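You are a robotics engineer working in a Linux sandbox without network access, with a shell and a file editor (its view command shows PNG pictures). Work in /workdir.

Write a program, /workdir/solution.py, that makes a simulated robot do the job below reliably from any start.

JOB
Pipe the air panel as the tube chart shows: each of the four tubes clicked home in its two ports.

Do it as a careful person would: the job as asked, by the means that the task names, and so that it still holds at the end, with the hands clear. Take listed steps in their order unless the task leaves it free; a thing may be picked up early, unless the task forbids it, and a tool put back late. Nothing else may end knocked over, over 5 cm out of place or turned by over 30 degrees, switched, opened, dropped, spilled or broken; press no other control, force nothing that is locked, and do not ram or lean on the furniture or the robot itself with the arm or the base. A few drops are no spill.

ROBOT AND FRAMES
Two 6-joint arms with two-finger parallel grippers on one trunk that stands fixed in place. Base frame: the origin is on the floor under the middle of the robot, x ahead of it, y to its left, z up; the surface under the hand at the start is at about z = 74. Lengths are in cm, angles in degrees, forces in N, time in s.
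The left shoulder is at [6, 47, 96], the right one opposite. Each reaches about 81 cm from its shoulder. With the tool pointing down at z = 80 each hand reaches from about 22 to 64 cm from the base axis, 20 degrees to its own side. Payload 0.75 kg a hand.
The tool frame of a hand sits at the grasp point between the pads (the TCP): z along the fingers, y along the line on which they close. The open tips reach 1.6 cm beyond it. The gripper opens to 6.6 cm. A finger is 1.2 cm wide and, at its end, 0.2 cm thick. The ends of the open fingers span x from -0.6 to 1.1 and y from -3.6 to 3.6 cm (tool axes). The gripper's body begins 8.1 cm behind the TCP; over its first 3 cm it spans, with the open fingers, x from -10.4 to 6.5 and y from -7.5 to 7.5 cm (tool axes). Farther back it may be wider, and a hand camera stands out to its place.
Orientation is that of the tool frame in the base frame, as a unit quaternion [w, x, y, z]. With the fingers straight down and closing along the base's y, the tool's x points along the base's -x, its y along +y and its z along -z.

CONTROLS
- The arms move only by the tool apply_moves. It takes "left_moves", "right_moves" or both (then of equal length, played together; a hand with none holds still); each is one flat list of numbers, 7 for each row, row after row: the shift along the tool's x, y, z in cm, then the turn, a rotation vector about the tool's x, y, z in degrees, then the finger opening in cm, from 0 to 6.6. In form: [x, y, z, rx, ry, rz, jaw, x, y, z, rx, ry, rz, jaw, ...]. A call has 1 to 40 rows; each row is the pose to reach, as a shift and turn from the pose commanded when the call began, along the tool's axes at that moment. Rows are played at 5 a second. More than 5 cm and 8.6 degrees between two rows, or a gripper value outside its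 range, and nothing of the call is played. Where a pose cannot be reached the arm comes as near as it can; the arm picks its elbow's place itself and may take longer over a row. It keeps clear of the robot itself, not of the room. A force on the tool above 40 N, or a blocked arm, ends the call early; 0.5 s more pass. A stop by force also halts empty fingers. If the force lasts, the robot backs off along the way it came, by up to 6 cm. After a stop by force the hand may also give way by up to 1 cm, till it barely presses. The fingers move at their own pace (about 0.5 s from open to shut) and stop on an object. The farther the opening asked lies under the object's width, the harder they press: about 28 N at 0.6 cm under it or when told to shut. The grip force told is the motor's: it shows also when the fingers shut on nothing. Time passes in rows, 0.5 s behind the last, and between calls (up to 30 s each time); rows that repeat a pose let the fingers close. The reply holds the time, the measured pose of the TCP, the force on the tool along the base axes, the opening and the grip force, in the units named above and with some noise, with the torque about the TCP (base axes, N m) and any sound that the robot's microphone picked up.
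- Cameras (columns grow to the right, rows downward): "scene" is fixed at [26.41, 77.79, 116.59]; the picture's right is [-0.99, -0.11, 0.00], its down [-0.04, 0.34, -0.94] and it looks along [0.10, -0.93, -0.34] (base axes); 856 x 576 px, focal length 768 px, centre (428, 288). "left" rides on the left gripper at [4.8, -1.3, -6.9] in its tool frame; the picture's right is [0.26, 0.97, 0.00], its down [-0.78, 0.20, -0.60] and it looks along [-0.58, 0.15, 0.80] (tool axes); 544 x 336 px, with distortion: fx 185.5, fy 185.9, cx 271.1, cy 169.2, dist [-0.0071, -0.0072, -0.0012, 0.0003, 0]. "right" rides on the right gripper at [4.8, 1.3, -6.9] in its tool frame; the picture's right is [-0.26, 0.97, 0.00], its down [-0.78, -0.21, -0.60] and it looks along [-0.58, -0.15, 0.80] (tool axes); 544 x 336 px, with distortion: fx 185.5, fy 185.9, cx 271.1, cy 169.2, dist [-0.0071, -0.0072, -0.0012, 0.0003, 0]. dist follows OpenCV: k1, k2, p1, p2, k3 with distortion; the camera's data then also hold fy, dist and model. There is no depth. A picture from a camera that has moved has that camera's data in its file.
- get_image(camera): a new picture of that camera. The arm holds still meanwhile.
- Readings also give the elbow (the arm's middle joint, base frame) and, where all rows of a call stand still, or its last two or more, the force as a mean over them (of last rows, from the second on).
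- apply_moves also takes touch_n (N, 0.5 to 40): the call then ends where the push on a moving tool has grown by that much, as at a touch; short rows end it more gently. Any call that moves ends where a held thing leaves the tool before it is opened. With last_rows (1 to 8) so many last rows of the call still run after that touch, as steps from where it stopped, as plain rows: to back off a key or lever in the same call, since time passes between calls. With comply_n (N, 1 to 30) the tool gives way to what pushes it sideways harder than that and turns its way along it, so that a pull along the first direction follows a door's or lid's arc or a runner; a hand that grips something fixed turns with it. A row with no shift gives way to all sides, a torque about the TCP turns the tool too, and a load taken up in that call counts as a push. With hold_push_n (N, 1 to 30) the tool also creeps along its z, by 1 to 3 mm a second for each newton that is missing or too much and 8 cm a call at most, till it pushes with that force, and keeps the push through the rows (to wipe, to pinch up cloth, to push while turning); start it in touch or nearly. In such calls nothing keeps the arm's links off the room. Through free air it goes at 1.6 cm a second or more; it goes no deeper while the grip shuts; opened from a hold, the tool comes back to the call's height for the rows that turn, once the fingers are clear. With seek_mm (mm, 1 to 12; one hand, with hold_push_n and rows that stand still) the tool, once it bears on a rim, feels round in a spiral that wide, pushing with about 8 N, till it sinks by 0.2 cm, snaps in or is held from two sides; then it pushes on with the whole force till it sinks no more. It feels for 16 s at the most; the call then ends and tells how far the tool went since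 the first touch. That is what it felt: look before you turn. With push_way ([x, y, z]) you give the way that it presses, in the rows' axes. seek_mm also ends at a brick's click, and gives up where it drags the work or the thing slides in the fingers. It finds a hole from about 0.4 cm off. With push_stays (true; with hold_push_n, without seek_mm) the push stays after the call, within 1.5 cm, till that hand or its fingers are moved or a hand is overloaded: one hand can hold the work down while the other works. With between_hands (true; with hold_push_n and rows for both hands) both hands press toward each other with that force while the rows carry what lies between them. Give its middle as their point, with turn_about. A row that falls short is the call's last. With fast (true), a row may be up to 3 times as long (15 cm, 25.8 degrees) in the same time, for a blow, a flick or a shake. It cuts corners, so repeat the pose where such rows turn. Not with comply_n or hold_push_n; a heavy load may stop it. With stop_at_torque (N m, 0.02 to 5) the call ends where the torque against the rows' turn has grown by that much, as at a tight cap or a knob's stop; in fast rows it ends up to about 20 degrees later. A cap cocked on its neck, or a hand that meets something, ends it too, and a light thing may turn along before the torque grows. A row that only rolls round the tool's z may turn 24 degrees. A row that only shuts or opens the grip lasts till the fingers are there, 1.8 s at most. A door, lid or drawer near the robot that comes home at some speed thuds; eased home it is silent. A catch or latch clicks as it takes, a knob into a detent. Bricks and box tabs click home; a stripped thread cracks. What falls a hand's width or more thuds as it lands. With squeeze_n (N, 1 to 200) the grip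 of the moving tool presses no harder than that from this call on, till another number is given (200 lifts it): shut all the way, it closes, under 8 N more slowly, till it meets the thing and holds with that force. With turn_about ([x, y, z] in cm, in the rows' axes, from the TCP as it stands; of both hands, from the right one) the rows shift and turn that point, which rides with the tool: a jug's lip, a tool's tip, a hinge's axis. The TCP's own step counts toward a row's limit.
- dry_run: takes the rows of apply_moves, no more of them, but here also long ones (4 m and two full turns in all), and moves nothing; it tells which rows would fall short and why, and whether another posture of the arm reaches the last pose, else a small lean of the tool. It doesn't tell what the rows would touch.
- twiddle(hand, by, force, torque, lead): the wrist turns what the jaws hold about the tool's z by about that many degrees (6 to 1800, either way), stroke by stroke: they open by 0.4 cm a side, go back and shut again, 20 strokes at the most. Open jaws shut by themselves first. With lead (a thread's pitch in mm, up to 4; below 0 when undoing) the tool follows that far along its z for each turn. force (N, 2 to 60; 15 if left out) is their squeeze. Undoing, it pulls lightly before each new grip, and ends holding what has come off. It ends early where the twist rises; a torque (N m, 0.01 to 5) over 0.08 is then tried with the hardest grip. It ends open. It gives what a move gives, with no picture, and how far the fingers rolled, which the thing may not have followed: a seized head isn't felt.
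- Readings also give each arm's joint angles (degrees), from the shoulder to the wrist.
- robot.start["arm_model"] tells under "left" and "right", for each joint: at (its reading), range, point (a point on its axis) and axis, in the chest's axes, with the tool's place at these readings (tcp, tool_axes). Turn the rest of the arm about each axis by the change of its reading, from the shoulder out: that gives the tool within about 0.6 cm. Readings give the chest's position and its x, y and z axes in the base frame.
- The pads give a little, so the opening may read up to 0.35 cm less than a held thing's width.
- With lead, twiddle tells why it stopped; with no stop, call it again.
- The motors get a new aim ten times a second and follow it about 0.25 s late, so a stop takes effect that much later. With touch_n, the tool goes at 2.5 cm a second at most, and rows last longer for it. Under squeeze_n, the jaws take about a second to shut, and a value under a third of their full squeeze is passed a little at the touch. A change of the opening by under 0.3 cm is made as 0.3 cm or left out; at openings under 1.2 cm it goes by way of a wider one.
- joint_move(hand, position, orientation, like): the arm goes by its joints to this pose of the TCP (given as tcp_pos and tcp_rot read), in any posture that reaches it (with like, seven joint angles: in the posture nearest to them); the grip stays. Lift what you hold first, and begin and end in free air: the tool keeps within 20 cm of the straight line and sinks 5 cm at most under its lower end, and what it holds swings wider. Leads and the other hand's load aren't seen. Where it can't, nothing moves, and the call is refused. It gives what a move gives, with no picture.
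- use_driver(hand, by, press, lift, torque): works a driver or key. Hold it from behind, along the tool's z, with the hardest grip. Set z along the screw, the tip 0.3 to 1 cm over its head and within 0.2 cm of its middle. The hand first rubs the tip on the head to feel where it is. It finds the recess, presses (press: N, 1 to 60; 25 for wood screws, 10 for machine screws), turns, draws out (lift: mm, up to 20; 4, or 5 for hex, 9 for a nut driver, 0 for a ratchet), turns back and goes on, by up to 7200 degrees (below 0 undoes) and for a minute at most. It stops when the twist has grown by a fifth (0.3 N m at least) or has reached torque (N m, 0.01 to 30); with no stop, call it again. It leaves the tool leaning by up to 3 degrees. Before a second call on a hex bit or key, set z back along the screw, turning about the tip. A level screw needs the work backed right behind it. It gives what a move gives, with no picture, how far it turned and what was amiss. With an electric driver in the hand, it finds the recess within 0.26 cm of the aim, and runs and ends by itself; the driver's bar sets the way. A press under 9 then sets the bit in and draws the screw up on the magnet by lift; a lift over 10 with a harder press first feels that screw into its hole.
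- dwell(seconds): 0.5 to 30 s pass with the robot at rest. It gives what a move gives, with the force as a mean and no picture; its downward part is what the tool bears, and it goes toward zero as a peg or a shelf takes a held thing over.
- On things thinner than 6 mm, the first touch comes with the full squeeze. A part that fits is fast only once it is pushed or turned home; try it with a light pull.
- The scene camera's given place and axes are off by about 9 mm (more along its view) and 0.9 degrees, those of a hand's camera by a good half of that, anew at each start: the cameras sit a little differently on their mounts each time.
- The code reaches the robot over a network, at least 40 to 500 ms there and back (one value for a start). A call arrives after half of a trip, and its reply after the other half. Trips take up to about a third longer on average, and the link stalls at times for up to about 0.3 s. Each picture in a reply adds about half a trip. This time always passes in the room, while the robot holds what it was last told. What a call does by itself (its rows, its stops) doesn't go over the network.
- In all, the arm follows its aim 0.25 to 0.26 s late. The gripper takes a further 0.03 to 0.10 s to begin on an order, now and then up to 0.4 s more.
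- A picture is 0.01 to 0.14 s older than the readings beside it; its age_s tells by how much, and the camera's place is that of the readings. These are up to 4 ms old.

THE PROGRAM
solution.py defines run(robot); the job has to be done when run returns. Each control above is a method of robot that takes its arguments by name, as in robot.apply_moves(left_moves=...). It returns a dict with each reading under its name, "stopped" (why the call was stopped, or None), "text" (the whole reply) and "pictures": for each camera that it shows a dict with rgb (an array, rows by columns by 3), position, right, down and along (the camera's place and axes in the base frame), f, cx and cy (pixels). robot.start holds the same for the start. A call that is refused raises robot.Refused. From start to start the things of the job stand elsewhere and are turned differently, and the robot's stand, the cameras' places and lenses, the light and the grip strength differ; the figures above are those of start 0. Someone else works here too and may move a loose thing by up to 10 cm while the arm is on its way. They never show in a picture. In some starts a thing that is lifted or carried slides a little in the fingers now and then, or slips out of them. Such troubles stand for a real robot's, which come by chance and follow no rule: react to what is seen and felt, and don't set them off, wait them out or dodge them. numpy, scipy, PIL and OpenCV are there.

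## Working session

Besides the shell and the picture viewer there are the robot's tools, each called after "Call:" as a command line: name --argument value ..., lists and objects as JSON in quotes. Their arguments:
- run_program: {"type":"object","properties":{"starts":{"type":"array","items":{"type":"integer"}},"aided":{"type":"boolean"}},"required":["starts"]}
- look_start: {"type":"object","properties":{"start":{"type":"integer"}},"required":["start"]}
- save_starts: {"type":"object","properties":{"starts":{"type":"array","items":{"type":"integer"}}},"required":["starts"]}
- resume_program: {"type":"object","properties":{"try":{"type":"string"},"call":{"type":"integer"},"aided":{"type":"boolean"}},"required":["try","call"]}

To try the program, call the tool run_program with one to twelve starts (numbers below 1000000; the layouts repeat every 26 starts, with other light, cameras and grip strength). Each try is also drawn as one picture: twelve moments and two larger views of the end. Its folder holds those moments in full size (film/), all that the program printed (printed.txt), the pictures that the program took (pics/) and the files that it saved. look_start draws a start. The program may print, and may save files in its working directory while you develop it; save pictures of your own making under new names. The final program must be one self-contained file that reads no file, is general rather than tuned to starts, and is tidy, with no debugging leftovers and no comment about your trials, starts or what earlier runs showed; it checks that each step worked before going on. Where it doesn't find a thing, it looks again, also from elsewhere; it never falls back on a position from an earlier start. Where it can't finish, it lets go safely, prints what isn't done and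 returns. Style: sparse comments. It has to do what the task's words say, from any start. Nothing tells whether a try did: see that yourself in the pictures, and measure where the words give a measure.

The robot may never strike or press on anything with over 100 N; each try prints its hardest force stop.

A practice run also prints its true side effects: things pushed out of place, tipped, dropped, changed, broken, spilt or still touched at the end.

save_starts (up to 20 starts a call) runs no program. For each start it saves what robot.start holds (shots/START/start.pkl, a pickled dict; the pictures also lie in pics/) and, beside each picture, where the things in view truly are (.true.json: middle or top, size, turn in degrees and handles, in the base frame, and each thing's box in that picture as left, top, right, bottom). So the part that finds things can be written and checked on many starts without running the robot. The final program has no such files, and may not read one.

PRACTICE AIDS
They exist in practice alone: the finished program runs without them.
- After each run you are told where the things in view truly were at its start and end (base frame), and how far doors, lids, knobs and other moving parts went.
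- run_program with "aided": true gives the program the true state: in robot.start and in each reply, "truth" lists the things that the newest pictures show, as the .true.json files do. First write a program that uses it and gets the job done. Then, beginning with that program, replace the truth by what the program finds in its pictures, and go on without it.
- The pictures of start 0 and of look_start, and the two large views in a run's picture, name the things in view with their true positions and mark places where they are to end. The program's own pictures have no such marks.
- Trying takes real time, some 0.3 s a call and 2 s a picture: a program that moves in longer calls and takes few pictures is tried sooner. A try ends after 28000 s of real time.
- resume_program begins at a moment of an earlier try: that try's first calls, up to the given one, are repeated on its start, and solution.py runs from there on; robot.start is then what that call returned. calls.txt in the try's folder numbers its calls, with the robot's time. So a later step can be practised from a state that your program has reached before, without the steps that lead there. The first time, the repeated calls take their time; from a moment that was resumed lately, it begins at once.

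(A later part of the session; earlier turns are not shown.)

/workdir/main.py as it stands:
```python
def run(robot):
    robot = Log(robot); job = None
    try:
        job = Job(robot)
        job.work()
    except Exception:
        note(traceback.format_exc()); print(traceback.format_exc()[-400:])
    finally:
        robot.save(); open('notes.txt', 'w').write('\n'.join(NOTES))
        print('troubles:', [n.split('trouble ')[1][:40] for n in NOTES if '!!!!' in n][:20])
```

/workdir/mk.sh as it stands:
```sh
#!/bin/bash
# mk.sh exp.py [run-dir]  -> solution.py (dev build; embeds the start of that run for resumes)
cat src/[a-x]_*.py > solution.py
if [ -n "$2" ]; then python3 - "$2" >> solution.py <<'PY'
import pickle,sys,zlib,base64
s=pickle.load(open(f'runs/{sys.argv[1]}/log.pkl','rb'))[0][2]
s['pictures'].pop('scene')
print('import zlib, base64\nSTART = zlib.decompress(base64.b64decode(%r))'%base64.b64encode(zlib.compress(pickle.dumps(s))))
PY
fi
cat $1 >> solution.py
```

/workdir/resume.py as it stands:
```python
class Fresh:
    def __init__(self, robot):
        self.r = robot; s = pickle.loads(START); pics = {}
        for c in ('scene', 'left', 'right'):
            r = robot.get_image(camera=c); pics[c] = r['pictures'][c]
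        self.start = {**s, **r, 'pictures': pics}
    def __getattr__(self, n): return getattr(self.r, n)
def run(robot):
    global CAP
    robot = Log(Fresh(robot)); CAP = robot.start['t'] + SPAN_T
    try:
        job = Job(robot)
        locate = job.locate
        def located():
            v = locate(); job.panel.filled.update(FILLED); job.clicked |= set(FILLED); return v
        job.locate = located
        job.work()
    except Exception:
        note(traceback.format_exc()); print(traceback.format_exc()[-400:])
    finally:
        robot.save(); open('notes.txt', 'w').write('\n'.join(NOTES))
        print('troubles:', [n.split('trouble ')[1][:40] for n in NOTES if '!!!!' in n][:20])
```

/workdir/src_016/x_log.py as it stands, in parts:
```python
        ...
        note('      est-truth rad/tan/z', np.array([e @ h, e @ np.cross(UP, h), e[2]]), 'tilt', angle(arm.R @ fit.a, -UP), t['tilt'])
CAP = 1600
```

View /workdir/v/z.png

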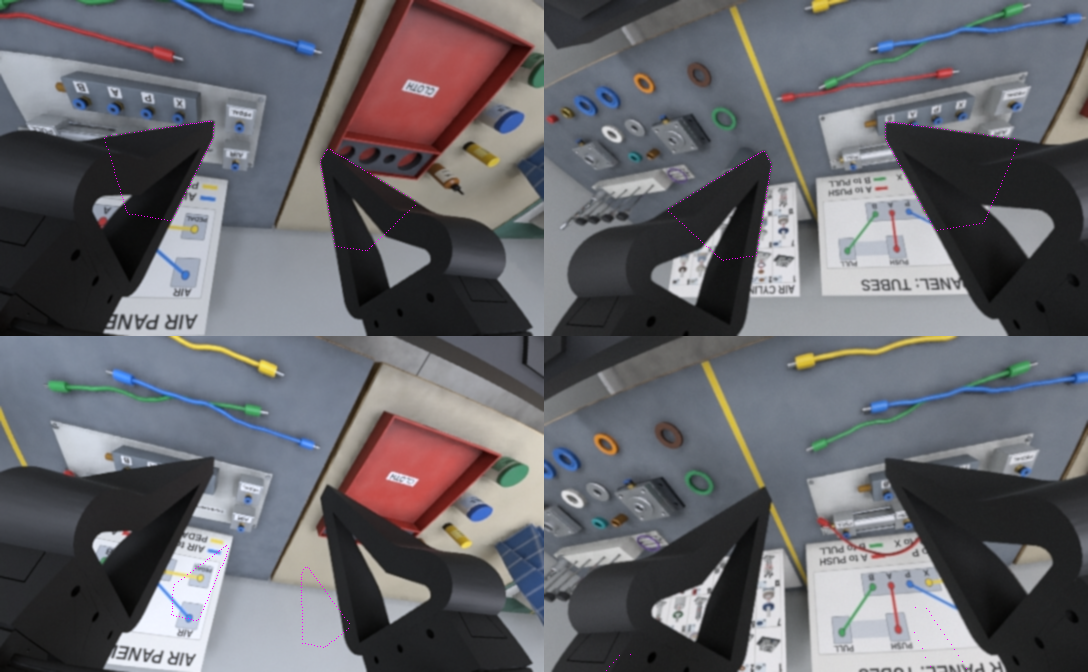

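```bash
cd /workdir && sed -i "s/self.start = {\*\*s, \*\*r, 'pictures': pics}/self.start = {**s, **robot.start, 'pictures': pics}/" resume.py && ./mk.sh resume.py 016_start3 && echo "FILLED = {'A': 'red'}; SPAN_T = 200" >> solution.py
```

```text
(no output)
```

Call:
resume_program --try "016_start3" --call 49 --aided true

```text
start 3: the program ran to its end; ended at 334 s after 100 calls; force stops 0; side effects: none; picture: runs/018_start3/film.png
truly, at the start (base frame, cm): blue air tube middle [33.8, 8.7, 74.7]; blue tube plug middle [34.8, 25.0, 74.7], turned -4.0 degrees; blue tube plug middle [32.5, -7.7, 74.8], turned 88.0 degrees; yellow air tube middle [25.2, -1.4, 74.4]; yellow tube plug middle [25.7, 15.0, 74.7], turned 4.0 degrees; yellow tube plug middle [24.0, -17.8, 74.7], turned 5.0 degrees; red air tube middle [38.5, -11.7, 74.4]; red tube plug middle [39.8, 4.6, 74.7], turned 2.0 degrees; red tube plug middle [37.1, -28.1, 74.7], turned -1.0 degrees; green air tube middle [34.1, -2.2, 74.4]; green tube plug middle [31.8, 14.1, 74.7], turned -173.0 degrees; green tube plug middle [36.5, -18.4, 74.7], turned 11.0 degrees; service box middle [40.5, 47.5, 75.8], turned -90.0 degrees; magnet ring middle [28.5, -44.5, 74.4], turned -90.0 degrees; stepped seal middle [38.5, -44.5, 74.5], turned -90.0 degrees; cylinder barrel middle [50.0, -44.5, 78.8], turned -90.0 degrees
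truly, at the end (base frame, cm): blue air tube middle [33.8, 8.7, 74.7]; blue tube plug middle [34.8, 25.0, 74.7], turned -4.0 degrees; blue tube plug middle [32.5, -7.7, 74.8], turned 88.0 degrees; yellow air tube middle [25.2, -1.4, 74.4]; yellow tube plug middle [25.7, 15.0, 74.7], turned 4.0 degrees; yellow tube plug middle [24.0, -17.8, 74.7], turned 5.0 degrees; red air tube middle [51.4, -2.9, 88.7]; red tube plug middle [47.3, -2.5, 80.2], turned -100.0 degrees; red tube plug middle [55.7, -3.0, 80.2], turned -106.0 degrees; green air tube middle [34.1, -2.2, 74.4]; green tube plug middle [31.8, 14.1, 74.7], turned -173.0 degrees; green tube plug middle [36.5, -18.4, 74.7], turned 11.0 degrees; magnet ring middle [28.5, -44.5, 74.4], turned -90.0 degrees; stepped seal middle [38.5, -44.5, 74.5], turned -90.0 degrees; cylinder barrel middle [50.0, -44.5, 78.8], turned -90.0 degrees; service box middle [40.5, 47.5, 75.8], turned -90.0 degrees
not clicked: ['X', 'P', 'B', 'PEDAL', 'AIR', 'PULL']
troubles: []
```

```bash
cd /workdir && cut -c1-200 runs/018_start3/notes.txt | grep -v "found \(green\|blue\|yellow\)" | head -90
```

```text
  0 p0   0s init left 112 [0.45 0.36 0.03]
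  0 p0   0s init right 102 [0.13 -0.49 0.05]
  0 p0   0s panel [46.36 -0.60 0.00] -0.67 [-0.51 1.55 0.88 0.01 -0.01 0.00]
  0 p0   0s   seat A [0.99] [0.99]
  0 p0   0s found red
  0 p0   0s prio {'red': 0, 'green': 60, 'blue': 35, 'yellow': 35} {'red': 0, 'green': 60, 'blue': 35, 'yellow': 35} {('green', 'blue'): 1}
  1 p0   0s   path [0.27 0.27] 9
  3 p0 131s   path [0.27 0.27] 9
  7 p2 134s   look left 103 [-0.10 -0.15 -0.08]
  8 p3 134s   look right 86 [-0.30 -0.15 -0.06]
  8 p3 134s   seat A [0.96 1.00] [0.96 1.00]
  8 p3 134s found red
  8 p3 134s prio {'red': 0, 'green': 60, 'blue': 35, 'yellow': 35} {'red': 0, 'green': 60, 'blue': 35, 'yellow': 35} {('green', 'blue'): 1}
  9 p3 134s   path [0.39 0.39] 13
 11 p3 150s   path [0.39 0.39] 13
 15 p5 154s   look left 194 [-0.28 -0.16 0.16]
 16 p6 154s   look right 164 [-0.26 0.23 0.02]
 16 p6 154s   seat A [0.97 1.00 1.00 1.00] [0.97 1.00 1.00 1.00]
 16 p6 154s found red ([52.58 -21.12 76.00] [-0.15 -0.76 -0.63] 1.10)
 16 p6 154s prio {'red': 0, 'green': 60, 'blue': 35, 'yellow': 35} {'red': 0, 'green': 60, 'blue': 35, 'yellow': 35} {('green', 'blue'): 1}
 17 p6 154s ==== pipe right red [52.58 -21.12 76.00] 58 [0.12 0.62 -0.78] None 13.56 3.50
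 17 p6 154s   path [0.36] 12
 19 p6 168s   path [0.75 0.81] 25
 22 p7 174s   look right 86 [-0.26 -0.19 -0.21]
 22 p7 174s   plug [52.76 -21.13 75.70] [-0.23 -0.74 -0.64] 0.85 off [-1.65 -1.01 3.66] [0.48 3.17 -3.08]
 24 p8 178s   look right 66 [0.01 0.02 0.04]
 24 p8 178s   plug [52.73 -21.15 75.69] [-0.23 -0.74 -0.64] 0.89 off [0.20 -0.04 0.19] [0.33 0.76 -0.47]
 25 p8 182s   down [-0.11 -0.46 0.38]
 26 p8 185s   down [0.12 -0.34 0.38] [-7.40 -5.40 7.30]
 27 p8 187s   grip 0.40
 28 p8 189s lay 2.96 [33.60 -13.53 79.73] [-0.66 -0.56 -0.50]
 28 p8 189s   path [0.42 0.51 14.99 20.62 45.58 58.03] 14
 31 p9 194s   look right 24 [0.00 0.00 0.00]
 34 p9 201s   path [0.33 0.36 0.39 0.42 0.48 0.54] 11
 37 p9 206s   path [0.30 0.30] 10
 41 p11 209s   look left 112 [0.07 0.11 -0.12]
 42 p12 209s   look right 108 [0.05 0.15 0.03]
 42 p12 209s   seat A [0.98] [0.98]
 42 p12 209s found red ([30.06 -16.89 75.73] [-0.81 -0.31 -0.50] 1.95)
 42 p12 209s prio {'red': 0, 'green': 60, 'blue': 35, 'yellow': 35} {'red': 3, 'green': 60, 'blue': 35, 'yellow': 35} {('green', 'blue'): 1}
 43 p12 209s ==== pipe right red [30.06 -16.89 75.73] 60 [0.46 0.18 -0.87] PUSH 1.76 0
 43 p12 209s   path [0.30] 10
 45 p12 218s   path [0.30 0.36] 10
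 48 p13 221s   look right 44 [-0.15 -0.17 -0.03]
 48 p13 221s   plug [29.99 -16.87 75.77] [-0.80 -0.34 -0.49] 0.92 off [-1.74 0.02 3.47] [-1.64 0.11 2.22]
 50 p14 225s   look right 33 [0.00 -0.02 -0.01]
 50 p14 225s   plug [29.94 -16.90 75.81] [-0.80 -0.33 -0.49] 0.89 off [0.10 -0.23 0.08] [-0.25 0.18 -0.24]
 52 p14 231s   down [-0.23 -0.24 0.39]
 53 p14 234s   down [0.03 0.04 0.00] [-1.20 -2.50 2.10]
 54 p14 235s   grip 1.35
 56 p15 238s   look right 10 [0.00 0.00 0.00]
 56 p15 238s   held [0.21 -0.01 1.24] 60.11 [63] free [0.22 -0.01 1.24] 60.13 0.74 1.35
 56 p15 238s       est-truth rad/tan/z [-0.05 -0.01 0.08] tilt 60.39 61
 56 p15 238s insert PUSH 70 1.08
 56 p15 238s   path [0.99 1.02 1.08 1.11 1.11 1.14] 33
 59 p16 247s   look right 119 [-0.01 -0.08 -0.02]
 60 p17 247s   held [0.23 0.00 1.24] 62.10 [45, 26] free [0.26 0.01 1.19] 61.02 0.58 1.35
 60 p17 247s       est-truth rad/tan/z [-0.01 0.01 -0.01] tilt 1.69 1
 60 p17 247s   tip [-0.24 -0.20 3.07] tilt 1.69
 62 p18 252s   look right 134 [-0.01 -0.06 0.01]
 63 p19 252s   held [0.19 0.00 1.32] 61.63 [43, 25] free [0.27 0.02 1.18] 61.05 0.53 1.35
 63 p19 252s       est-truth rad/tan/z [0.05 0.00 0.04] tilt 0.42 1
 63 p19 252s   tip [-0.01 -0.11 0.32] tilt 0.42
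 63 p19 252s   spot 0.00 0.00
 64 p19 257s     at [-0.07 0.03 0.28]
 65 p19 259s     at [0.13 0.13 0.58]
 66 p19 261s     at [-0.06 -0.04 0.18]
 67 p19 264s    peck [0.00 -0.05 -0.13] [-1.20 -2.30 4.90]
 68 p19 267s     in [0.04 -0.03 -0.20] [3.30 4.70 6.00] 0
 69 p19 271s     in [-0.01 -0.19 -0.21] [8.00 6.50 -0.70] 1
 70 p19 274s     in [0.01 -0.14 -0.40] [-1.90 -2.80 6.40] 2
 71 p19 277s     in [0.01 -0.14 -0.71] [-1.80 -1.40 5.10] 0
 72 p19 280s     in [0.02 -0.13 -0.76] [-3.40 -2.10 8.60] 0
 73 p19 283s     in [-0.04 -0.22 -0.74] [10.30 10.40 -1.40] 1
 74 p20 283s   look right 119 [-0.01 -0.01 -0.01]
 75 p21 283s   held [0.21 -0.05 1.34] 59.93 [38, 27] free [0.30 -0.02 1.19] 62.48 0.47 1.35
 75 p21 283s       est-truth rad/tan/z [-0.04 -0.06 0.04] tilt 1.62 4
 75 p21 283s   in [-0.01 -0.15 -0.78] 1.62
 79 p22 293s   look right 116 [-0.02 0.05 0.02]
 79 p22 293s   stands [-0.10 -0.32 0.78] [0.03 0.09 -1.00] 0.75
 79 p22 293s   heel [0.13 -0.11 0.33]
 80 p22 296s   heel [0.01 0.03 0.02]
 83 p22 304s   press 10 [-0.12 -0.18 0.40] [0.80 0.00 5.10] 0.56
 84 p22 308s   press 17 [0.10 -0.10 0.04] [-0.50 -0.80 15.50] 0.56
 85 p22 311s     ['heard: snap']
 85 p22 311s   press 22 [-0.00 -0.07 -0.38] [2.60 1.20 21.30] 0.56
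 88 p23 316s   look right 105 [0.01 -0.00 0.00]
 88 p23 316s   stands [-0.09 -0.18 0.14] [0.04 0.02 -1.00] 0.59
 89 p23 319s   path [0.90 0.90 1.05 1.05 5.89 5.92] 30
 92 p23 328s   path [0.30 0.30] 10
```

```bash
cd /workdir && sed -i 's/^CAP = 1600/CAP = 2000/' src/x_log.py && ./mk.sh main.py && cp -r src src_019
```

```text
(no output)
```

Call:
run_program --starts '[11,17,3,4,9,12,13,15,16,18,20,22]' --aided true

```text
start 11: the program ran to its end; ended at 1316 s after 648 calls; force stops 0; side effects: none; picture: runs/019_start11/film.png
truly, at the start (base frame, cm): blue air tube middle [41.6, 7.3, 76.9]; blue tube plug middle [38.5, 21.2, 74.7], turned -10.0 degrees; blue tube plug middle [53.1, 0.0, 75.8], turned -118.0 degrees; yellow air tube middle [28.3, 2.0, 74.7]; yellow tube plug middle [23.8, 17.3, 74.7], turned 4.0 degrees; yellow tube plug middle [38.3, -10.4, 74.8], turned -134.0 degrees; red air tube middle [35.1, 1.0, 74.4]; red tube plug middle [35.2, 17.4, 74.7], turned -5.0 degrees; red tube plug middle [35.8, -15.4, 74.7], turned 4.0 degrees; green air tube middle [27.3, -6.1, 74.4]; green tube plug middle [30.1, 10.0, 74.7], turned 144.0 degrees; green tube plug middle [24.0, -22.2, 74.7], turned 60.0 degrees; tube chart middle [75.0, -1.1, 87.3], turned -90.0 degrees; service box middle [40.5, 47.5, 75.8], turned -90.0 degrees
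truly, at the end (base frame, cm): blue air tube middle [50.6, 8.9, 88.1]; blue tube plug middle [55.7, 16.0, 80.2], turned -15.0 degrees; blue tube plug middle [47.3, 2.0, 80.2], turned 159.0 degrees; yellow air tube middle [47.2, 11.2, 88.8]; yellow tube plug middle [47.3, 16.0, 80.2], turned 37.0 degrees; yellow tube plug middle [47.3, 6.5, 80.2], turned 160.0 degrees; red air tube middle [51.7, -2.9, 88.8]; red tube plug middle [47.3, -2.5, 80.2], turned 160.0 degrees; red tube plug middle [55.7, -3.0, 80.2], turned 96.0 degrees; green air tube middle [51.6, -11.7, 88.6]; green tube plug middle [47.3, -7.0, 80.2], turned -158.0 degrees; green tube plug middle [55.7, -16.0, 80.2], turned -40.0 degrees; magnet ring middle [28.5, -44.5, 74.4], turned -90.0 degrees; stepped seal middle [38.5, -44.5, 74.5], turned -90.0 degrees; cylinder barrel middle [50.0, -44.5, 78.8], turned -90.0 degrees; service box middle [40.5, 47.5, 75.8], turned -90.0 degrees
not clicked: []
troubles: ['the plug has slid in the fingers', 'the plug has slid in the fingers', 'the plug has slid in the fingers']

start 17: the program ran to its end; ended at 869 s after 455 calls; force stops 0; side effects: none; picture: runs/019_start17/film.png
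truly, at the start (base frame, cm): blue air tube middle [36.6, 9.5, 74.7]; blue tube plug middle [41.5, 25.1, 74.7], turned 152.0 degrees; blue tube plug middle [32.7, -6.4, 74.7], turned -11.0 degrees; yellow air tube middle [29.3, -4.9, 74.4]; yellow tube plug middle [24.5, 10.8, 74.7], turned 92.0 degrees; yellow tube plug middle [33.7, -20.7, 74.7], turned 26.0 degrees; red air tube middle [37.9, 3.3, 74.4]; red tube plug middle [36.0, 19.6, 74.7], turned 22.0 degrees; red tube plug middle [39.1, -13.0, 74.7], turned 27.0 degrees; green air tube middle [27.4, -5.0, 74.7]; green tube plug middle [28.4, 11.4, 74.8], turned 87.0 degrees; green tube plug middle [26.0, -21.3, 74.7], turned 12.0 degrees; stepped seal middle [38.5, -39.5, 74.5], turned -90.0 degrees; magnet ring middle [28.5, -39.5, 74.4], turned -90.0 degrees; cylinder barrel middle [50.0, -39.5, 78.8], turned -90.0 degrees; tube chart middle [71.5, 0.0, 87.3], turned -88.0 degrees
truly, at the end (base frame, cm): blue air tube middle [51.6, 14.1, 88.1]; blue tube plug middle [47.3, 7.0, 80.2], turned -138.0 degrees; blue tube plug middle [55.7, 21.0, 80.2], turned 53.0 degrees; yellow air tube middle [47.1, 16.4, 88.7]; yellow tube plug middle [47.3, 21.0, 80.2], turned -77.0 degrees; yellow tube plug middle [47.3, 11.5, 80.2], turned 26.0 degrees; red air tube middle [51.7, 2.3, 88.7]; red tube plug middle [47.3, 2.5, 80.2], turned -155.0 degrees; red tube plug middle [55.7, 2.0, 80.2], turned -12.0 degrees; green air tube middle [51.4, -6.9, 88.6]; green tube plug middle [47.3, -2.0, 80.2], turned -152.0 degrees; green tube plug middle [55.7, -11.0, 80.2], turned -31.0 degrees; magnet ring middle [28.5, -39.5, 74.4], turned -90.0 degrees; stepped seal middle [38.5, -39.5, 74.5], turned -90.0 degrees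; cylinder barrel middle [50.0, -39.5, 78.8], turned -90.0 degrees
not clicked: []
troubles: []

start 3: the program ran to its end; ended at 1301 s after 586 calls; force stops 0; side effects: none; picture: runs/019_start3/film.png
truly, at the start (base frame, cm): blue air tube middle [33.8, 8.7, 74.7]; blue tube plug middle [34.8, 25.0, 74.7], turned -4.0 degrees; blue tube plug middle [32.5, -7.7, 74.8], turned 88.0 degrees; yellow air tube middle [25.2, -1.4, 74.4]; yellow tube plug middle [25.7, 15.0, 74.7], turned 4.0 degrees; yellow tube plug middle [24.0, -17.8, 74.7], turned 5.0 degrees; red air tube middle [38.5, -11.7, 74.4]; red tube plug middle [39.8, 4.6, 74.7], turned 2.0 degrees; red tube plug middle [37.1, -28.1, 74.7], turned -1.0 degrees; green air tube middle [34.1, -2.2, 74.4]; green tube plug middle [31.8, 14.1, 74.7], turned -173.0 degrees; green tube plug middle [36.5, -18.4, 74.7], turned 11.0 degrees; service box middle [40.5, 47.5, 75.8], turned -90.0 degrees; magnet ring middle [28.5, -44.5, 74.4], turned -90.0 degrees; stepped seal middle [38.5, -44.5, 74.5], turned -90.0 degrees; cylinder barrel middle [50.0, -44.5, 78.8], turned -90.0 degrees
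truly, at the end (base frame, cm): blue air tube middle [52.1, 9.2, 88.1]; blue tube plug middle [55.7, 16.0, 80.2], turned 178.0 degrees; blue tube plug middle [47.3, 2.0, 80.2], turned 22.0 degrees; yellow air tube middle [47.2, 11.4, 88.7]; yellow tube plug middle [47.3, 6.5, 80.2], turned -110.0 degrees; yellow tube plug middle [47.3, 16.0, 80.2], turned 23.0 degrees; red air tube middle [51.7, -2.8, 88.7]; red tube plug middle [47.3, -2.5, 80.2], turned -150.0 degrees; red tube plug middle [55.7, -3.0, 80.2], turned -28.0 degrees; green air tube middle [51.8, -11.5, 88.6]; green tube plug middle [47.3, -7.0, 80.2], turned -150.0 degrees; green tube plug middle [55.7, -16.0, 80.2], turned -3.0 degrees; magnet ring middle [28.5, -44.5, 74.4], turned -90.0 degrees; stepped seal middle [38.5, -44.5, 74.5], turned -90.0 degrees; cylinder barrel middle [50.0, -44.5, 78.8], turned -90.0 degrees; service box middle [40.5, 47.5, 75.8], turned -90.0 degrees
not clicked: []
troubles: ['out of reach', 'the stem did not go in']

start 4: the program ran to its end; ended at 806 s after 424 calls; force stops 0; side effects: none; picture: runs/019_start4/film.png
truly, at the start (base frame, cm): blue air tube middle [31.4, 5.2, 74.4]; blue tube plug middle [29.4, 21.5, 74.7], turned 7.0 degrees; blue tube plug middle [33.2, -11.1, 74.7], turned 4.0 degrees; yellow air tube middle [25.4, 5.6, 74.4]; yellow tube plug middle [24.3, 22.0, 74.7], turned 10.0 degrees; yellow tube plug middle [25.9, -10.8, 74.7], turned 10.0 degrees; red air tube middle [36.4, -7.5, 74.4]; red tube plug middle [37.9, 8.8, 74.7], turned 1.0 degrees; red tube plug middle [34.9, -23.8, 74.7], turned -2.0 degrees; green air tube middle [27.4, -11.6, 74.4]; green tube plug middle [27.7, 4.7, 74.7], turned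 8.0 degrees; green tube plug middle [24.6, -27.7, 74.7], turned -11.0 degrees; magnet ring middle [28.5, -44.5, 74.4], turned -90.0 degrees; stepped seal middle [38.5, -44.5, 74.5], turned -90.0 degrees; cylinder barrel middle [50.0, -44.5, 78.8], turned -90.0 degrees; service box middle [40.5, 47.5, 75.8], turned -90.0 degrees
truly, at the end (base frame, cm): blue air tube middle [51.6, 9.3, 88.1]; blue tube plug middle [55.7, 16.0, 80.2], turned -117.0 degrees; blue tube plug middle [47.3, 2.0, 80.2], turned 25.0 degrees; yellow air tube middle [47.2, 11.5, 88.7]; yellow tube plug middle [47.3, 6.5, 80.2], turned -64.0 degrees; yellow tube plug middle [47.3, 16.0, 80.2], turned 30.0 degrees; red air tube middle [51.7, -2.8, 88.7]; red tube plug middle [47.3, -2.5, 80.2], turned -161.0 degrees; red tube plug middle [55.7, -3.0, 80.2], turned -8.0 degrees; green air tube middle [51.7, -11.5, 88.6]; green tube plug middle [47.3, -7.0, 80.2], turned -158.0 degrees; green tube plug middle [55.7, -16.0, 80.2], turned 23.0 degrees; magnet ring middle [28.5, -44.5, 74.4], turned -90.0 degrees; stepped seal middle [38.5, -44.5, 74.5], turned -90.0 degrees; cylinder barrel middle [50.0, -44.5, 78.8], turned -90.0 degrees; service box middle [40.5, 47.5, 75.8], turned -90.0 degrees
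not clicked: []
troubles: []

start 9: the program ran to its end; ended at 818 s after 444 calls; force stops 0; side effects: none; picture: runs/019_start9/film.png
truly, at the start (base frame, cm): blue air tube middle [33.8, -16.7, 74.4]; blue tube plug middle [34.9, -0.3, 74.7], turned 4.0 degrees; blue tube plug middle [32.6, -33.0, 74.7], turned 4.0 degrees; yellow air tube middle [31.0, 0.7, 74.4]; yellow tube plug middle [29.4, 17.1, 74.7], turned 12.0 degrees; yellow tube plug middle [32.0, -15.7, 74.7], turned 12.0 degrees; red air tube middle [38.9, -0.6, 74.4]; red tube plug middle [37.6, 15.8, 74.7], turned 10.0 degrees; red tube plug middle [40.1, -16.9, 74.7], turned 8.0 degrees; green air tube middle [27.7, -14.4, 74.4]; green tube plug middle [28.0, 2.0, 74.7], turned 52.0 degrees; green tube plug middle [26.9, -30.8, 74.7], turned 9.0 degrees; stepped seal middle [38.5, -49.5, 74.5], turned -90.0 degrees; cylinder barrel middle [50.0, -49.5, 78.8], turned -90.0 degrees; magnet ring middle [28.5, -49.5, 74.4], turned -90.0 degrees; service box middle [40.5, 42.5, 75.8], turned -90.0 degrees
truly, at the end (base frame, cm): blue air tube middle [51.9, 4.1, 88.1]; blue tube plug middle [55.7, 11.0, 80.2], turned 164.0 degrees; blue tube plug middle [47.3, -3.0, 80.2], turned 23.0 degrees; yellow air tube middle [47.5, 6.4, 88.7]; yellow tube plug middle [47.3, 1.5, 80.2], turned -140.0 degrees; yellow tube plug middle [47.3, 11.0, 80.2], turned 35.0 degrees; red air tube middle [51.6, -7.6, 88.8]; red tube plug middle [47.3, -7.5, 80.2], turned 153.0 degrees; red tube plug middle [55.7, -8.0, 80.2], turned 91.0 degrees; green air tube middle [51.5, -15.9, 88.6]; green tube plug middle [55.7, -21.0, 80.2], turned -118.0 degrees; green tube plug middle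 [47.3, -12.0, 80.2], turned 74.0 degrees; magnet ring middle [28.5, -49.5, 74.4], turned -90.0 degrees; stepped seal middle [38.5, -49.5, 74.5], turned -90.0 degrees; service box middle [40.5, 42.5, 75.8], turned -90.0 degrees; cylinder barrel middle [50.0, -49.5, 78.8], turned -90.0 degrees
not clicked: []
troubles: []

start 12: the program ran to its end; ended at 855 s after 431 calls; force stops 0; side effects: none; picture: runs/019_start12/film.png
truly, at the start (base frame, cm): blue air tube middle [34.9, -12.2, 74.4]; blue tube plug middle [36.5, 4.1, 74.7], turned 2.0 degrees; blue tube plug middle [33.2, -28.5, 74.7], turned 2.0 degrees; yellow air tube middle [27.2, -2.2, 74.4]; yellow tube plug middle [27.0, 14.2, 74.7], turned 7.0 degrees; yellow tube plug middle [26.8, -18.6, 74.7], turned 7.0 degrees; red air tube middle [38.3, 3.7, 74.4]; red tube plug middle [40.0, 20.0, 74.7], turned 0.0 degrees; red tube plug middle [36.5, -12.6, 74.7], turned -2.0 degrees; green air tube middle [34.4, -3.0, 74.4]; green tube plug middle [36.0, 13.3, 74.7], turned 30.0 degrees; green tube plug middle [32.3, -19.3, 74.7], turned 4.0 degrees; cylinder barrel middle [50.0, -49.5, 78.8], turned -90.0 degrees; stepped seal middle [38.5, -49.5, 74.5], turned -90.0 degrees; magnet ring middle [28.5, -49.5, 74.4], turned -90.0 degrees; service box middle [40.5, 42.5, 75.8], turned -90.0 degrees
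truly, at the end (base frame, cm): blue air tube middle [51.9, 4.0, 88.1]; blue tube plug middle [55.7, 11.0, 80.2], turned 146.0 degrees; blue tube plug middle [47.3, -3.0, 80.2], turned -22.0 degrees; yellow air tube middle [47.4, 6.1, 88.7]; yellow tube plug middle [47.3, 11.0, 80.2], turned 157.0 degrees; yellow tube plug middle [47.3, 1.5, 80.2], turned -73.0 degrees; red air tube middle [51.7, -7.6, 88.8]; red tube plug middle [47.3, -7.5, 80.2], turned 148.0 degrees; red tube plug middle [55.7, -8.0, 80.2], turned 95.0 degrees; green air tube middle [52.0, -16.4, 88.7]; green tube plug middle [47.3, -12.0, 80.2], turned 152.0 degrees; green tube plug middle [55.7, -21.0, 80.2], turned 35.0 degrees; magnet ring middle [28.5, -49.5, 74.4], turned -90.0 degrees; stepped seal middle [38.5, -49.5, 74.5], turned -90.0 degrees; service box middle [40.5, 42.5, 75.8], turned -90.0 degrees; cylinder barrel middle [50.0, -49.5, 78.8], turned -90.0 degrees
not clicked: []
troubles: []

start 13: the program ran to its end; ended at 762 s after 428 calls; force stops 0; side effects: none; picture: runs/019_start13/film.png
truly, at the start (base frame, cm): blue air tube middle [39.0, 3.9, 74.4]; blue tube plug middle [40.7, 20.2, 74.7], turned -11.0 degrees; blue tube plug middle [38.6, -12.5, 74.7], turned -7.0 degrees; yellow air tube middle [29.1, 11.2, 74.4]; yellow tube plug middle [28.7, 27.6, 74.7], turned 8.0 degrees; yellow tube plug middle [28.8, -5.2, 74.7], turned 8.0 degrees; red air tube middle [45.7, -0.3, 74.4]; red tube plug middle [44.5, 16.1, 74.7], turned 10.0 degrees; red tube plug middle [46.9, -16.6, 74.7], turned 8.0 degrees; green air tube middle [37.0, 16.3, 74.4]; green tube plug middle [40.8, 32.3, 74.7], turned 49.0 degrees; green tube plug middle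 [32.8, 0.4, 74.7], turned 42.0 degrees; magnet ring middle [33.5, -34.5, 74.4], turned -90.0 degrees; stepped seal middle [43.5, -34.5, 74.5], turned -90.0 degrees; service box middle [45.5, 57.5, 75.8], turned -90.0 degrees; cylinder barrel middle [55.0, -34.5, 78.8], turned -90.0 degrees
truly, at the end (base frame, cm): blue air tube middle [56.8, 19.0, 88.2]; blue tube plug middle [60.7, 26.0, 80.2], turned 109.0 degrees; blue tube plug middle [52.3, 12.0, 80.2], turned 32.0 degrees; yellow air tube middle [52.2, 21.5, 88.7]; yellow tube plug middle [52.3, 16.5, 80.2], turned -92.0 degrees; yellow tube plug middle [52.3, 26.0, 80.2], turned 40.0 degrees; red air tube middle [56.7, 7.2, 88.8]; red tube plug middle [60.7, 7.0, 80.2], turned 85.0 degrees; red tube plug middle [52.3, 7.5, 80.2], turned 31.0 degrees; green air tube middle [56.8, -1.4, 88.6]; green tube plug middle [52.3, 3.0, 80.2], turned -164.0 degrees; green tube plug middle [60.7, -6.0, 80.2], turned 16.0 degrees; magnet ring middle [33.5, -34.5, 74.4], turned -90.0 degrees; stepped seal middle [43.5, -34.5, 74.5], turned -90.0 degrees; cylinder barrel middle [55.0, -34.5, 78.8], turned -90.0 degrees
not clicked: []
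troubles: []

start 15: the program ran to its end; ended at 847 s after 459 calls; force stops 0; side effects: none; picture: runs/019_start15/film.png
truly, at the start (base frame, cm): blue air tube middle [35.1, 4.3, 74.4]; blue tube plug middle [35.5, 20.7, 74.7], turned 6.0 degrees; blue tube plug middle [34.6, -12.1, 74.7], turned 6.0 degrees; yellow air tube middle [29.4, 19.3, 74.4]; yellow tube plug middle [32.2, 35.4, 74.7], turned -3.0 degrees; yellow tube plug middle [25.9, 3.2, 74.7], turned -4.0 degrees; red air tube middle [38.5, 15.4, 74.4]; red tube plug middle [37.1, 31.7, 74.7], turned 11.0 degrees; red tube plug middle [39.9, -0.9, 74.7], turned 9.0 degrees; green air tube middle [30.6, 7.7, 74.5]; green tube plug middle [29.2, 24.1, 74.8], turned 94.0 degrees; green tube plug middle [31.1, -8.7, 74.7], turned 10.0 degrees; service box middle [40.5, 57.5, 75.8], turned -90.0 degrees; tube chart middle [72.6, 12.4, 87.3], turned -85.0 degrees; magnet ring middle [28.5, -34.5, 74.4], turned -90.0 degrees; stepped seal middle [38.5, -34.5, 74.5], turned -90.0 degrees
truly, at the end (base frame, cm): blue air tube middle [51.9, 19.2, 88.1]; blue tube plug middle [55.7, 26.0, 80.2], turned 152.0 degrees; blue tube plug middle [47.3, 12.0, 80.2], turned 27.0 degrees; yellow air tube middle [47.3, 21.3, 88.7]; yellow tube plug middle [47.3, 26.0, 80.2], turned -149.0 degrees; yellow tube plug middle [47.3, 16.5, 80.2], turned -41.0 degrees; red air tube middle [51.7, 7.4, 88.7]; red tube plug middle [47.3, 7.5, 80.2], turned -156.0 degrees; red tube plug middle [55.7, 7.0, 80.2], turned 20.0 degrees; green air tube middle [51.9, -1.2, 88.6]; green tube plug middle [55.7, -6.0, 80.2], turned -112.0 degrees; green tube plug middle [47.3, 3.0, 80.2], turned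 -3.0 degrees; magnet ring middle [28.5, -34.5, 74.4], turned -90.0 degrees; stepped seal middle [38.5, -34.5, 74.5], turned -90.0 degrees; cylinder barrel middle [50.0, -34.5, 78.8], turned -90.0 degrees
not clicked: []
troubles: ['the plug has slid in the fingers']

start 16: the program ran to its end; ended at 833 s after 431 calls; force stops 0; side effects: none; picture: runs/019_start16/film.png
truly, at the start (base frame, cm): blue air tube middle [37.0, 15.4, 74.4]; blue tube plug middle [34.7, 31.6, 74.7], turned 16.0 degrees; blue tube plug middle [39.3, -0.9, 74.7], turned 16.0 degrees; yellow air tube middle [28.4, 8.1, 74.4]; yellow tube plug middle [27.5, 24.5, 74.7], turned 9.0 degrees; yellow tube plug middle [28.7, -8.3, 74.7], turned 9.0 degrees; red air tube middle [42.9, 4.3, 74.4]; red tube plug middle [43.3, 20.7, 74.7], turned 5.0 degrees; red tube plug middle [42.5, -12.0, 74.7], turned 2.0 degrees; green air tube middle [33.6, 1.1, 74.4]; green tube plug middle [35.5, 17.4, 74.7], turned 35.0 degrees; green tube plug middle [31.0, -15.1, 74.7], turned 3.0 degrees; magnet ring middle [33.5, -34.5, 74.4], turned -90.0 degrees; stepped seal middle [43.5, -34.5, 74.5], turned -90.0 degrees; cylinder barrel middle [55.0, -34.5, 78.8], turned -90.0 degrees
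truly, at the end (base frame, cm): blue air tube middle [56.8, 19.1, 88.2]; blue tube plug middle [60.7, 26.0, 80.2], turned 130.0 degrees; blue tube plug middle [52.3, 12.0, 80.2], turned 29.0 degrees; yellow air tube middle [52.0, 21.7, 88.7]; yellow tube plug middle [52.3, 16.5, 80.2], turned -86.0 degrees; yellow tube plug middle [52.3, 26.0, 80.2], turned 41.0 degrees; red air tube middle [56.6, 7.2, 88.9]; red tube plug middle [60.7, 7.0, 80.2], turned 66.0 degrees; red tube plug middle [52.3, 7.5, 80.2], turned 35.0 degrees; green air tube middle [56.7, -1.6, 88.6]; green tube plug middle [52.3, 3.0, 80.2], turned -165.0 degrees; green tube plug middle [60.7, -6.0, 80.2], turned -8.0 degrees; magnet ring middle [33.5, -34.5, 74.4], turned -90.0 degrees; stepped seal middle [43.5, -34.5, 74.5], turned -90.0 degrees; cylinder barrel middle [55.0, -34.5, 78.8], turned -90.0 degrees
not clicked: []
troubles: []

start 18: the program ran to its end; ended at 965 s after 489 calls; force stops 0; side effects: none; picture: runs/019_start18/film.png
truly, at the start (base frame, cm): blue air tube middle [34.7, 1.4, 74.4]; blue tube plug middle [34.8, 17.8, 74.7], turned 7.0 degrees; blue tube plug middle [34.6, -15.0, 74.7], turned 8.0 degrees; yellow air tube middle [28.3, 9.5, 74.4]; yellow tube plug middle [27.8, 25.9, 74.7], turned 43.0 degrees; yellow tube plug middle [27.9, -6.9, 74.7], turned 0.0 degrees; red air tube middle [37.8, -9.2, 74.4]; red tube plug middle [38.3, 7.2, 74.7], turned 4.0 degrees; red tube plug middle [37.4, -25.5, 74.7], turned 2.0 degrees; green air tube middle [29.3, -6.6, 74.7]; green tube plug middle [26.5, 9.6, 74.8], turned 99.0 degrees; green tube plug middle [31.7, -22.8, 74.7], turned 4.0 degrees; magnet ring middle [28.5,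 -44.5, 74.4], turned -90.0 degrees; stepped seal middle [38.5, -44.5, 74.5], turned -90.0 degrees; cylinder barrel middle [50.0, -44.5, 78.8], turned -90.0 degrees
truly, at the end (base frame, cm): blue air tube middle [52.1, 9.0, 88.1]; blue tube plug middle [55.7, 16.0, 80.2], turned 180.0 degrees; blue tube plug middle [47.3, 2.0, 80.2], turned -21.0 degrees; yellow air tube middle [47.9, 11.2, 88.8]; yellow tube plug middle [47.3, 16.0, 80.2], turned 110.0 degrees; yellow tube plug middle [47.3, 6.5, 80.2], turned 44.0 degrees; red air tube middle [51.6, -2.3, 88.6]; red tube plug middle [55.7, -3.0, 80.2], turned -122.0 degrees; red tube plug middle [47.3, -2.5, 80.2], turned -24.0 degrees; green air tube middle [51.7, -11.5, 88.5]; green tube plug middle [55.7, -16.0, 80.2], turned -31.0 degrees; green tube plug middle [47.3, -7.0, 80.2], turned -24.0 degrees; magnet ring middle [28.5, -44.5, 74.4], turned -90.0 degrees; stepped seal middle [38.5, -44.5, 74.5], turned -90.0 degrees; cylinder barrel middle [50.0, -44.5, 78.8], turned -90.0 degrees; service box middle [40.5, 47.5, 75.8], turned -90.0 degrees
not clicked: []
troubles: ['the plug left the fingers']

start 20: the program ran to its end; ended at 870 s after 430 calls; force stops 0; side effects: none; picture: runs/019_start20/film.png
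truly, at the start (base frame, cm): blue air tube middle [38.1, 8.1, 74.8]; blue tube plug middle [35.2, 24.2, 74.8], turned 104.0 degrees; blue tube plug middle [39.3, -8.2, 74.7], turned -1.0 degrees; yellow air tube middle [37.4, 20.2, 74.6]; yellow tube plug middle [43.5, 35.4, 74.7], turned 7.0 degrees; yellow tube plug middle [30.2, 5.6, 74.7], turned 146.0 degrees; red air tube middle [43.4, 6.9, 74.4]; red tube plug middle [44.0, 23.3, 74.7], turned 3.0 degrees; red tube plug middle [42.7, -9.5, 74.7], turned 1.0 degrees; green air tube middle [37.4, 17.7, 74.4]; green tube plug middle [37.1, 34.1, 74.7], turned 169.0 degrees; green tube plug middle [36.9, 1.3, 74.7], turned 153.0 degrees; service box middle [45.5, 57.5, 75.8], turned -90.0 degrees; magnet ring middle [33.5, -34.5, 74.4], turned -90.0 degrees; stepped seal middle [43.5, -34.5, 74.5], turned -90.0 degrees
truly, at the end (base frame, cm): blue air tube middle [56.5, 19.1, 88.1]; blue tube plug middle [60.7, 26.0, 80.2], turned -125.0 degrees; blue tube plug middle [52.3, 12.0, 80.2], turned -29.0 degrees; yellow air tube middle [52.7, 21.1, 88.8]; yellow tube plug middle [52.3, 26.0, 80.2], turned 123.0 degrees; yellow tube plug middle [52.3, 16.5, 80.2], turned -13.0 degrees; red air tube middle [56.7, 7.0, 88.8]; red tube plug middle [60.7, 7.0, 80.2], turned 112.0 degrees; red tube plug middle [52.3, 7.5, 80.2], turned 60.0 degrees; green air tube middle [57.1, -1.4, 88.6]; green tube plug middle [52.3, 3.0, 80.2], turned 155.0 degrees; green tube plug middle [60.7, -6.0, 80.2], turned 21.0 degrees; magnet ring middle [33.5, -34.5, 74.4], turned -90.0 degrees; stepped seal middle [43.5, -34.5, 74.5], turned -90.0 degrees; cylinder barrel middle [55.0, -34.5, 78.8], turned -90.0 degrees
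not clicked: []
troubles: []

start 22: the program ran to its end; ended at 1040 s after 495 calls; force stops 0; side effects: none; picture: runs/019_start22/film.png
truly, at the start (base frame, cm): blue air tube middle [33.7, 6.3, 74.4]; blue tube plug middle [35.3, 22.6, 74.7], turned 2.0 degrees; blue tube plug middle [32.1, -10.0, 74.7], turned 3.0 degrees; yellow air tube middle [24.3, 3.9, 74.4]; yellow tube plug middle [22.9, 20.3, 74.7], turned 11.0 degrees; yellow tube plug middle [25.0, -12.4, 74.7], turned 11.0 degrees; red air tube middle [38.9, 5.1, 74.4]; red tube plug middle [39.1, 21.5, 74.7], turned 5.0 degrees; red tube plug middle [38.7, -11.3, 74.7], turned 3.0 degrees; green air tube middle [29.0, -11.1, 74.4]; green tube plug middle [31.5, 5.1, 74.7], turned 44.0 degrees; green tube plug middle [26.0, -27.2, 74.7], turned 1.0 degrees
truly, at the end (base frame, cm): blue air tube middle [51.6, 9.2, 88.1]; blue tube plug middle [55.7, 16.0, 80.2], turned -57.0 degrees; blue tube plug middle [47.3, 2.0, 80.2], turned 24.0 degrees; yellow air tube middle [47.4, 11.3, 88.7]; yellow tube plug middle [47.3, 6.5, 80.2], turned -77.0 degrees; yellow tube plug middle [47.3, 16.0, 80.2], turned 9.0 degrees; red air tube middle [51.7, -2.6, 88.8]; red tube plug middle [47.3, -2.5, 80.2], turned -176.0 degrees; red tube plug middle [55.7, -3.0, 80.2], turned 65.0 degrees; green air tube middle [51.6, -10.9, 88.5]; green tube plug middle [55.7, -16.0, 80.2], turned -100.0 degrees; green tube plug middle [47.3, -7.0, 80.2], turned 23.0 degrees; magnet ring middle [28.5, -44.5, 74.4], turned -90.0 degrees; stepped seal middle [38.5, -44.5, 74.5], turned -90.0 degrees; cylinder barrel middle [50.0, -44.5, 78.8], turned -90.0 degrees; service box middle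 [40.5, 47.5, 75.8], turned -90.0 degrees
not clicked: []
troubles: ['the plug has slid in the fingers']
```

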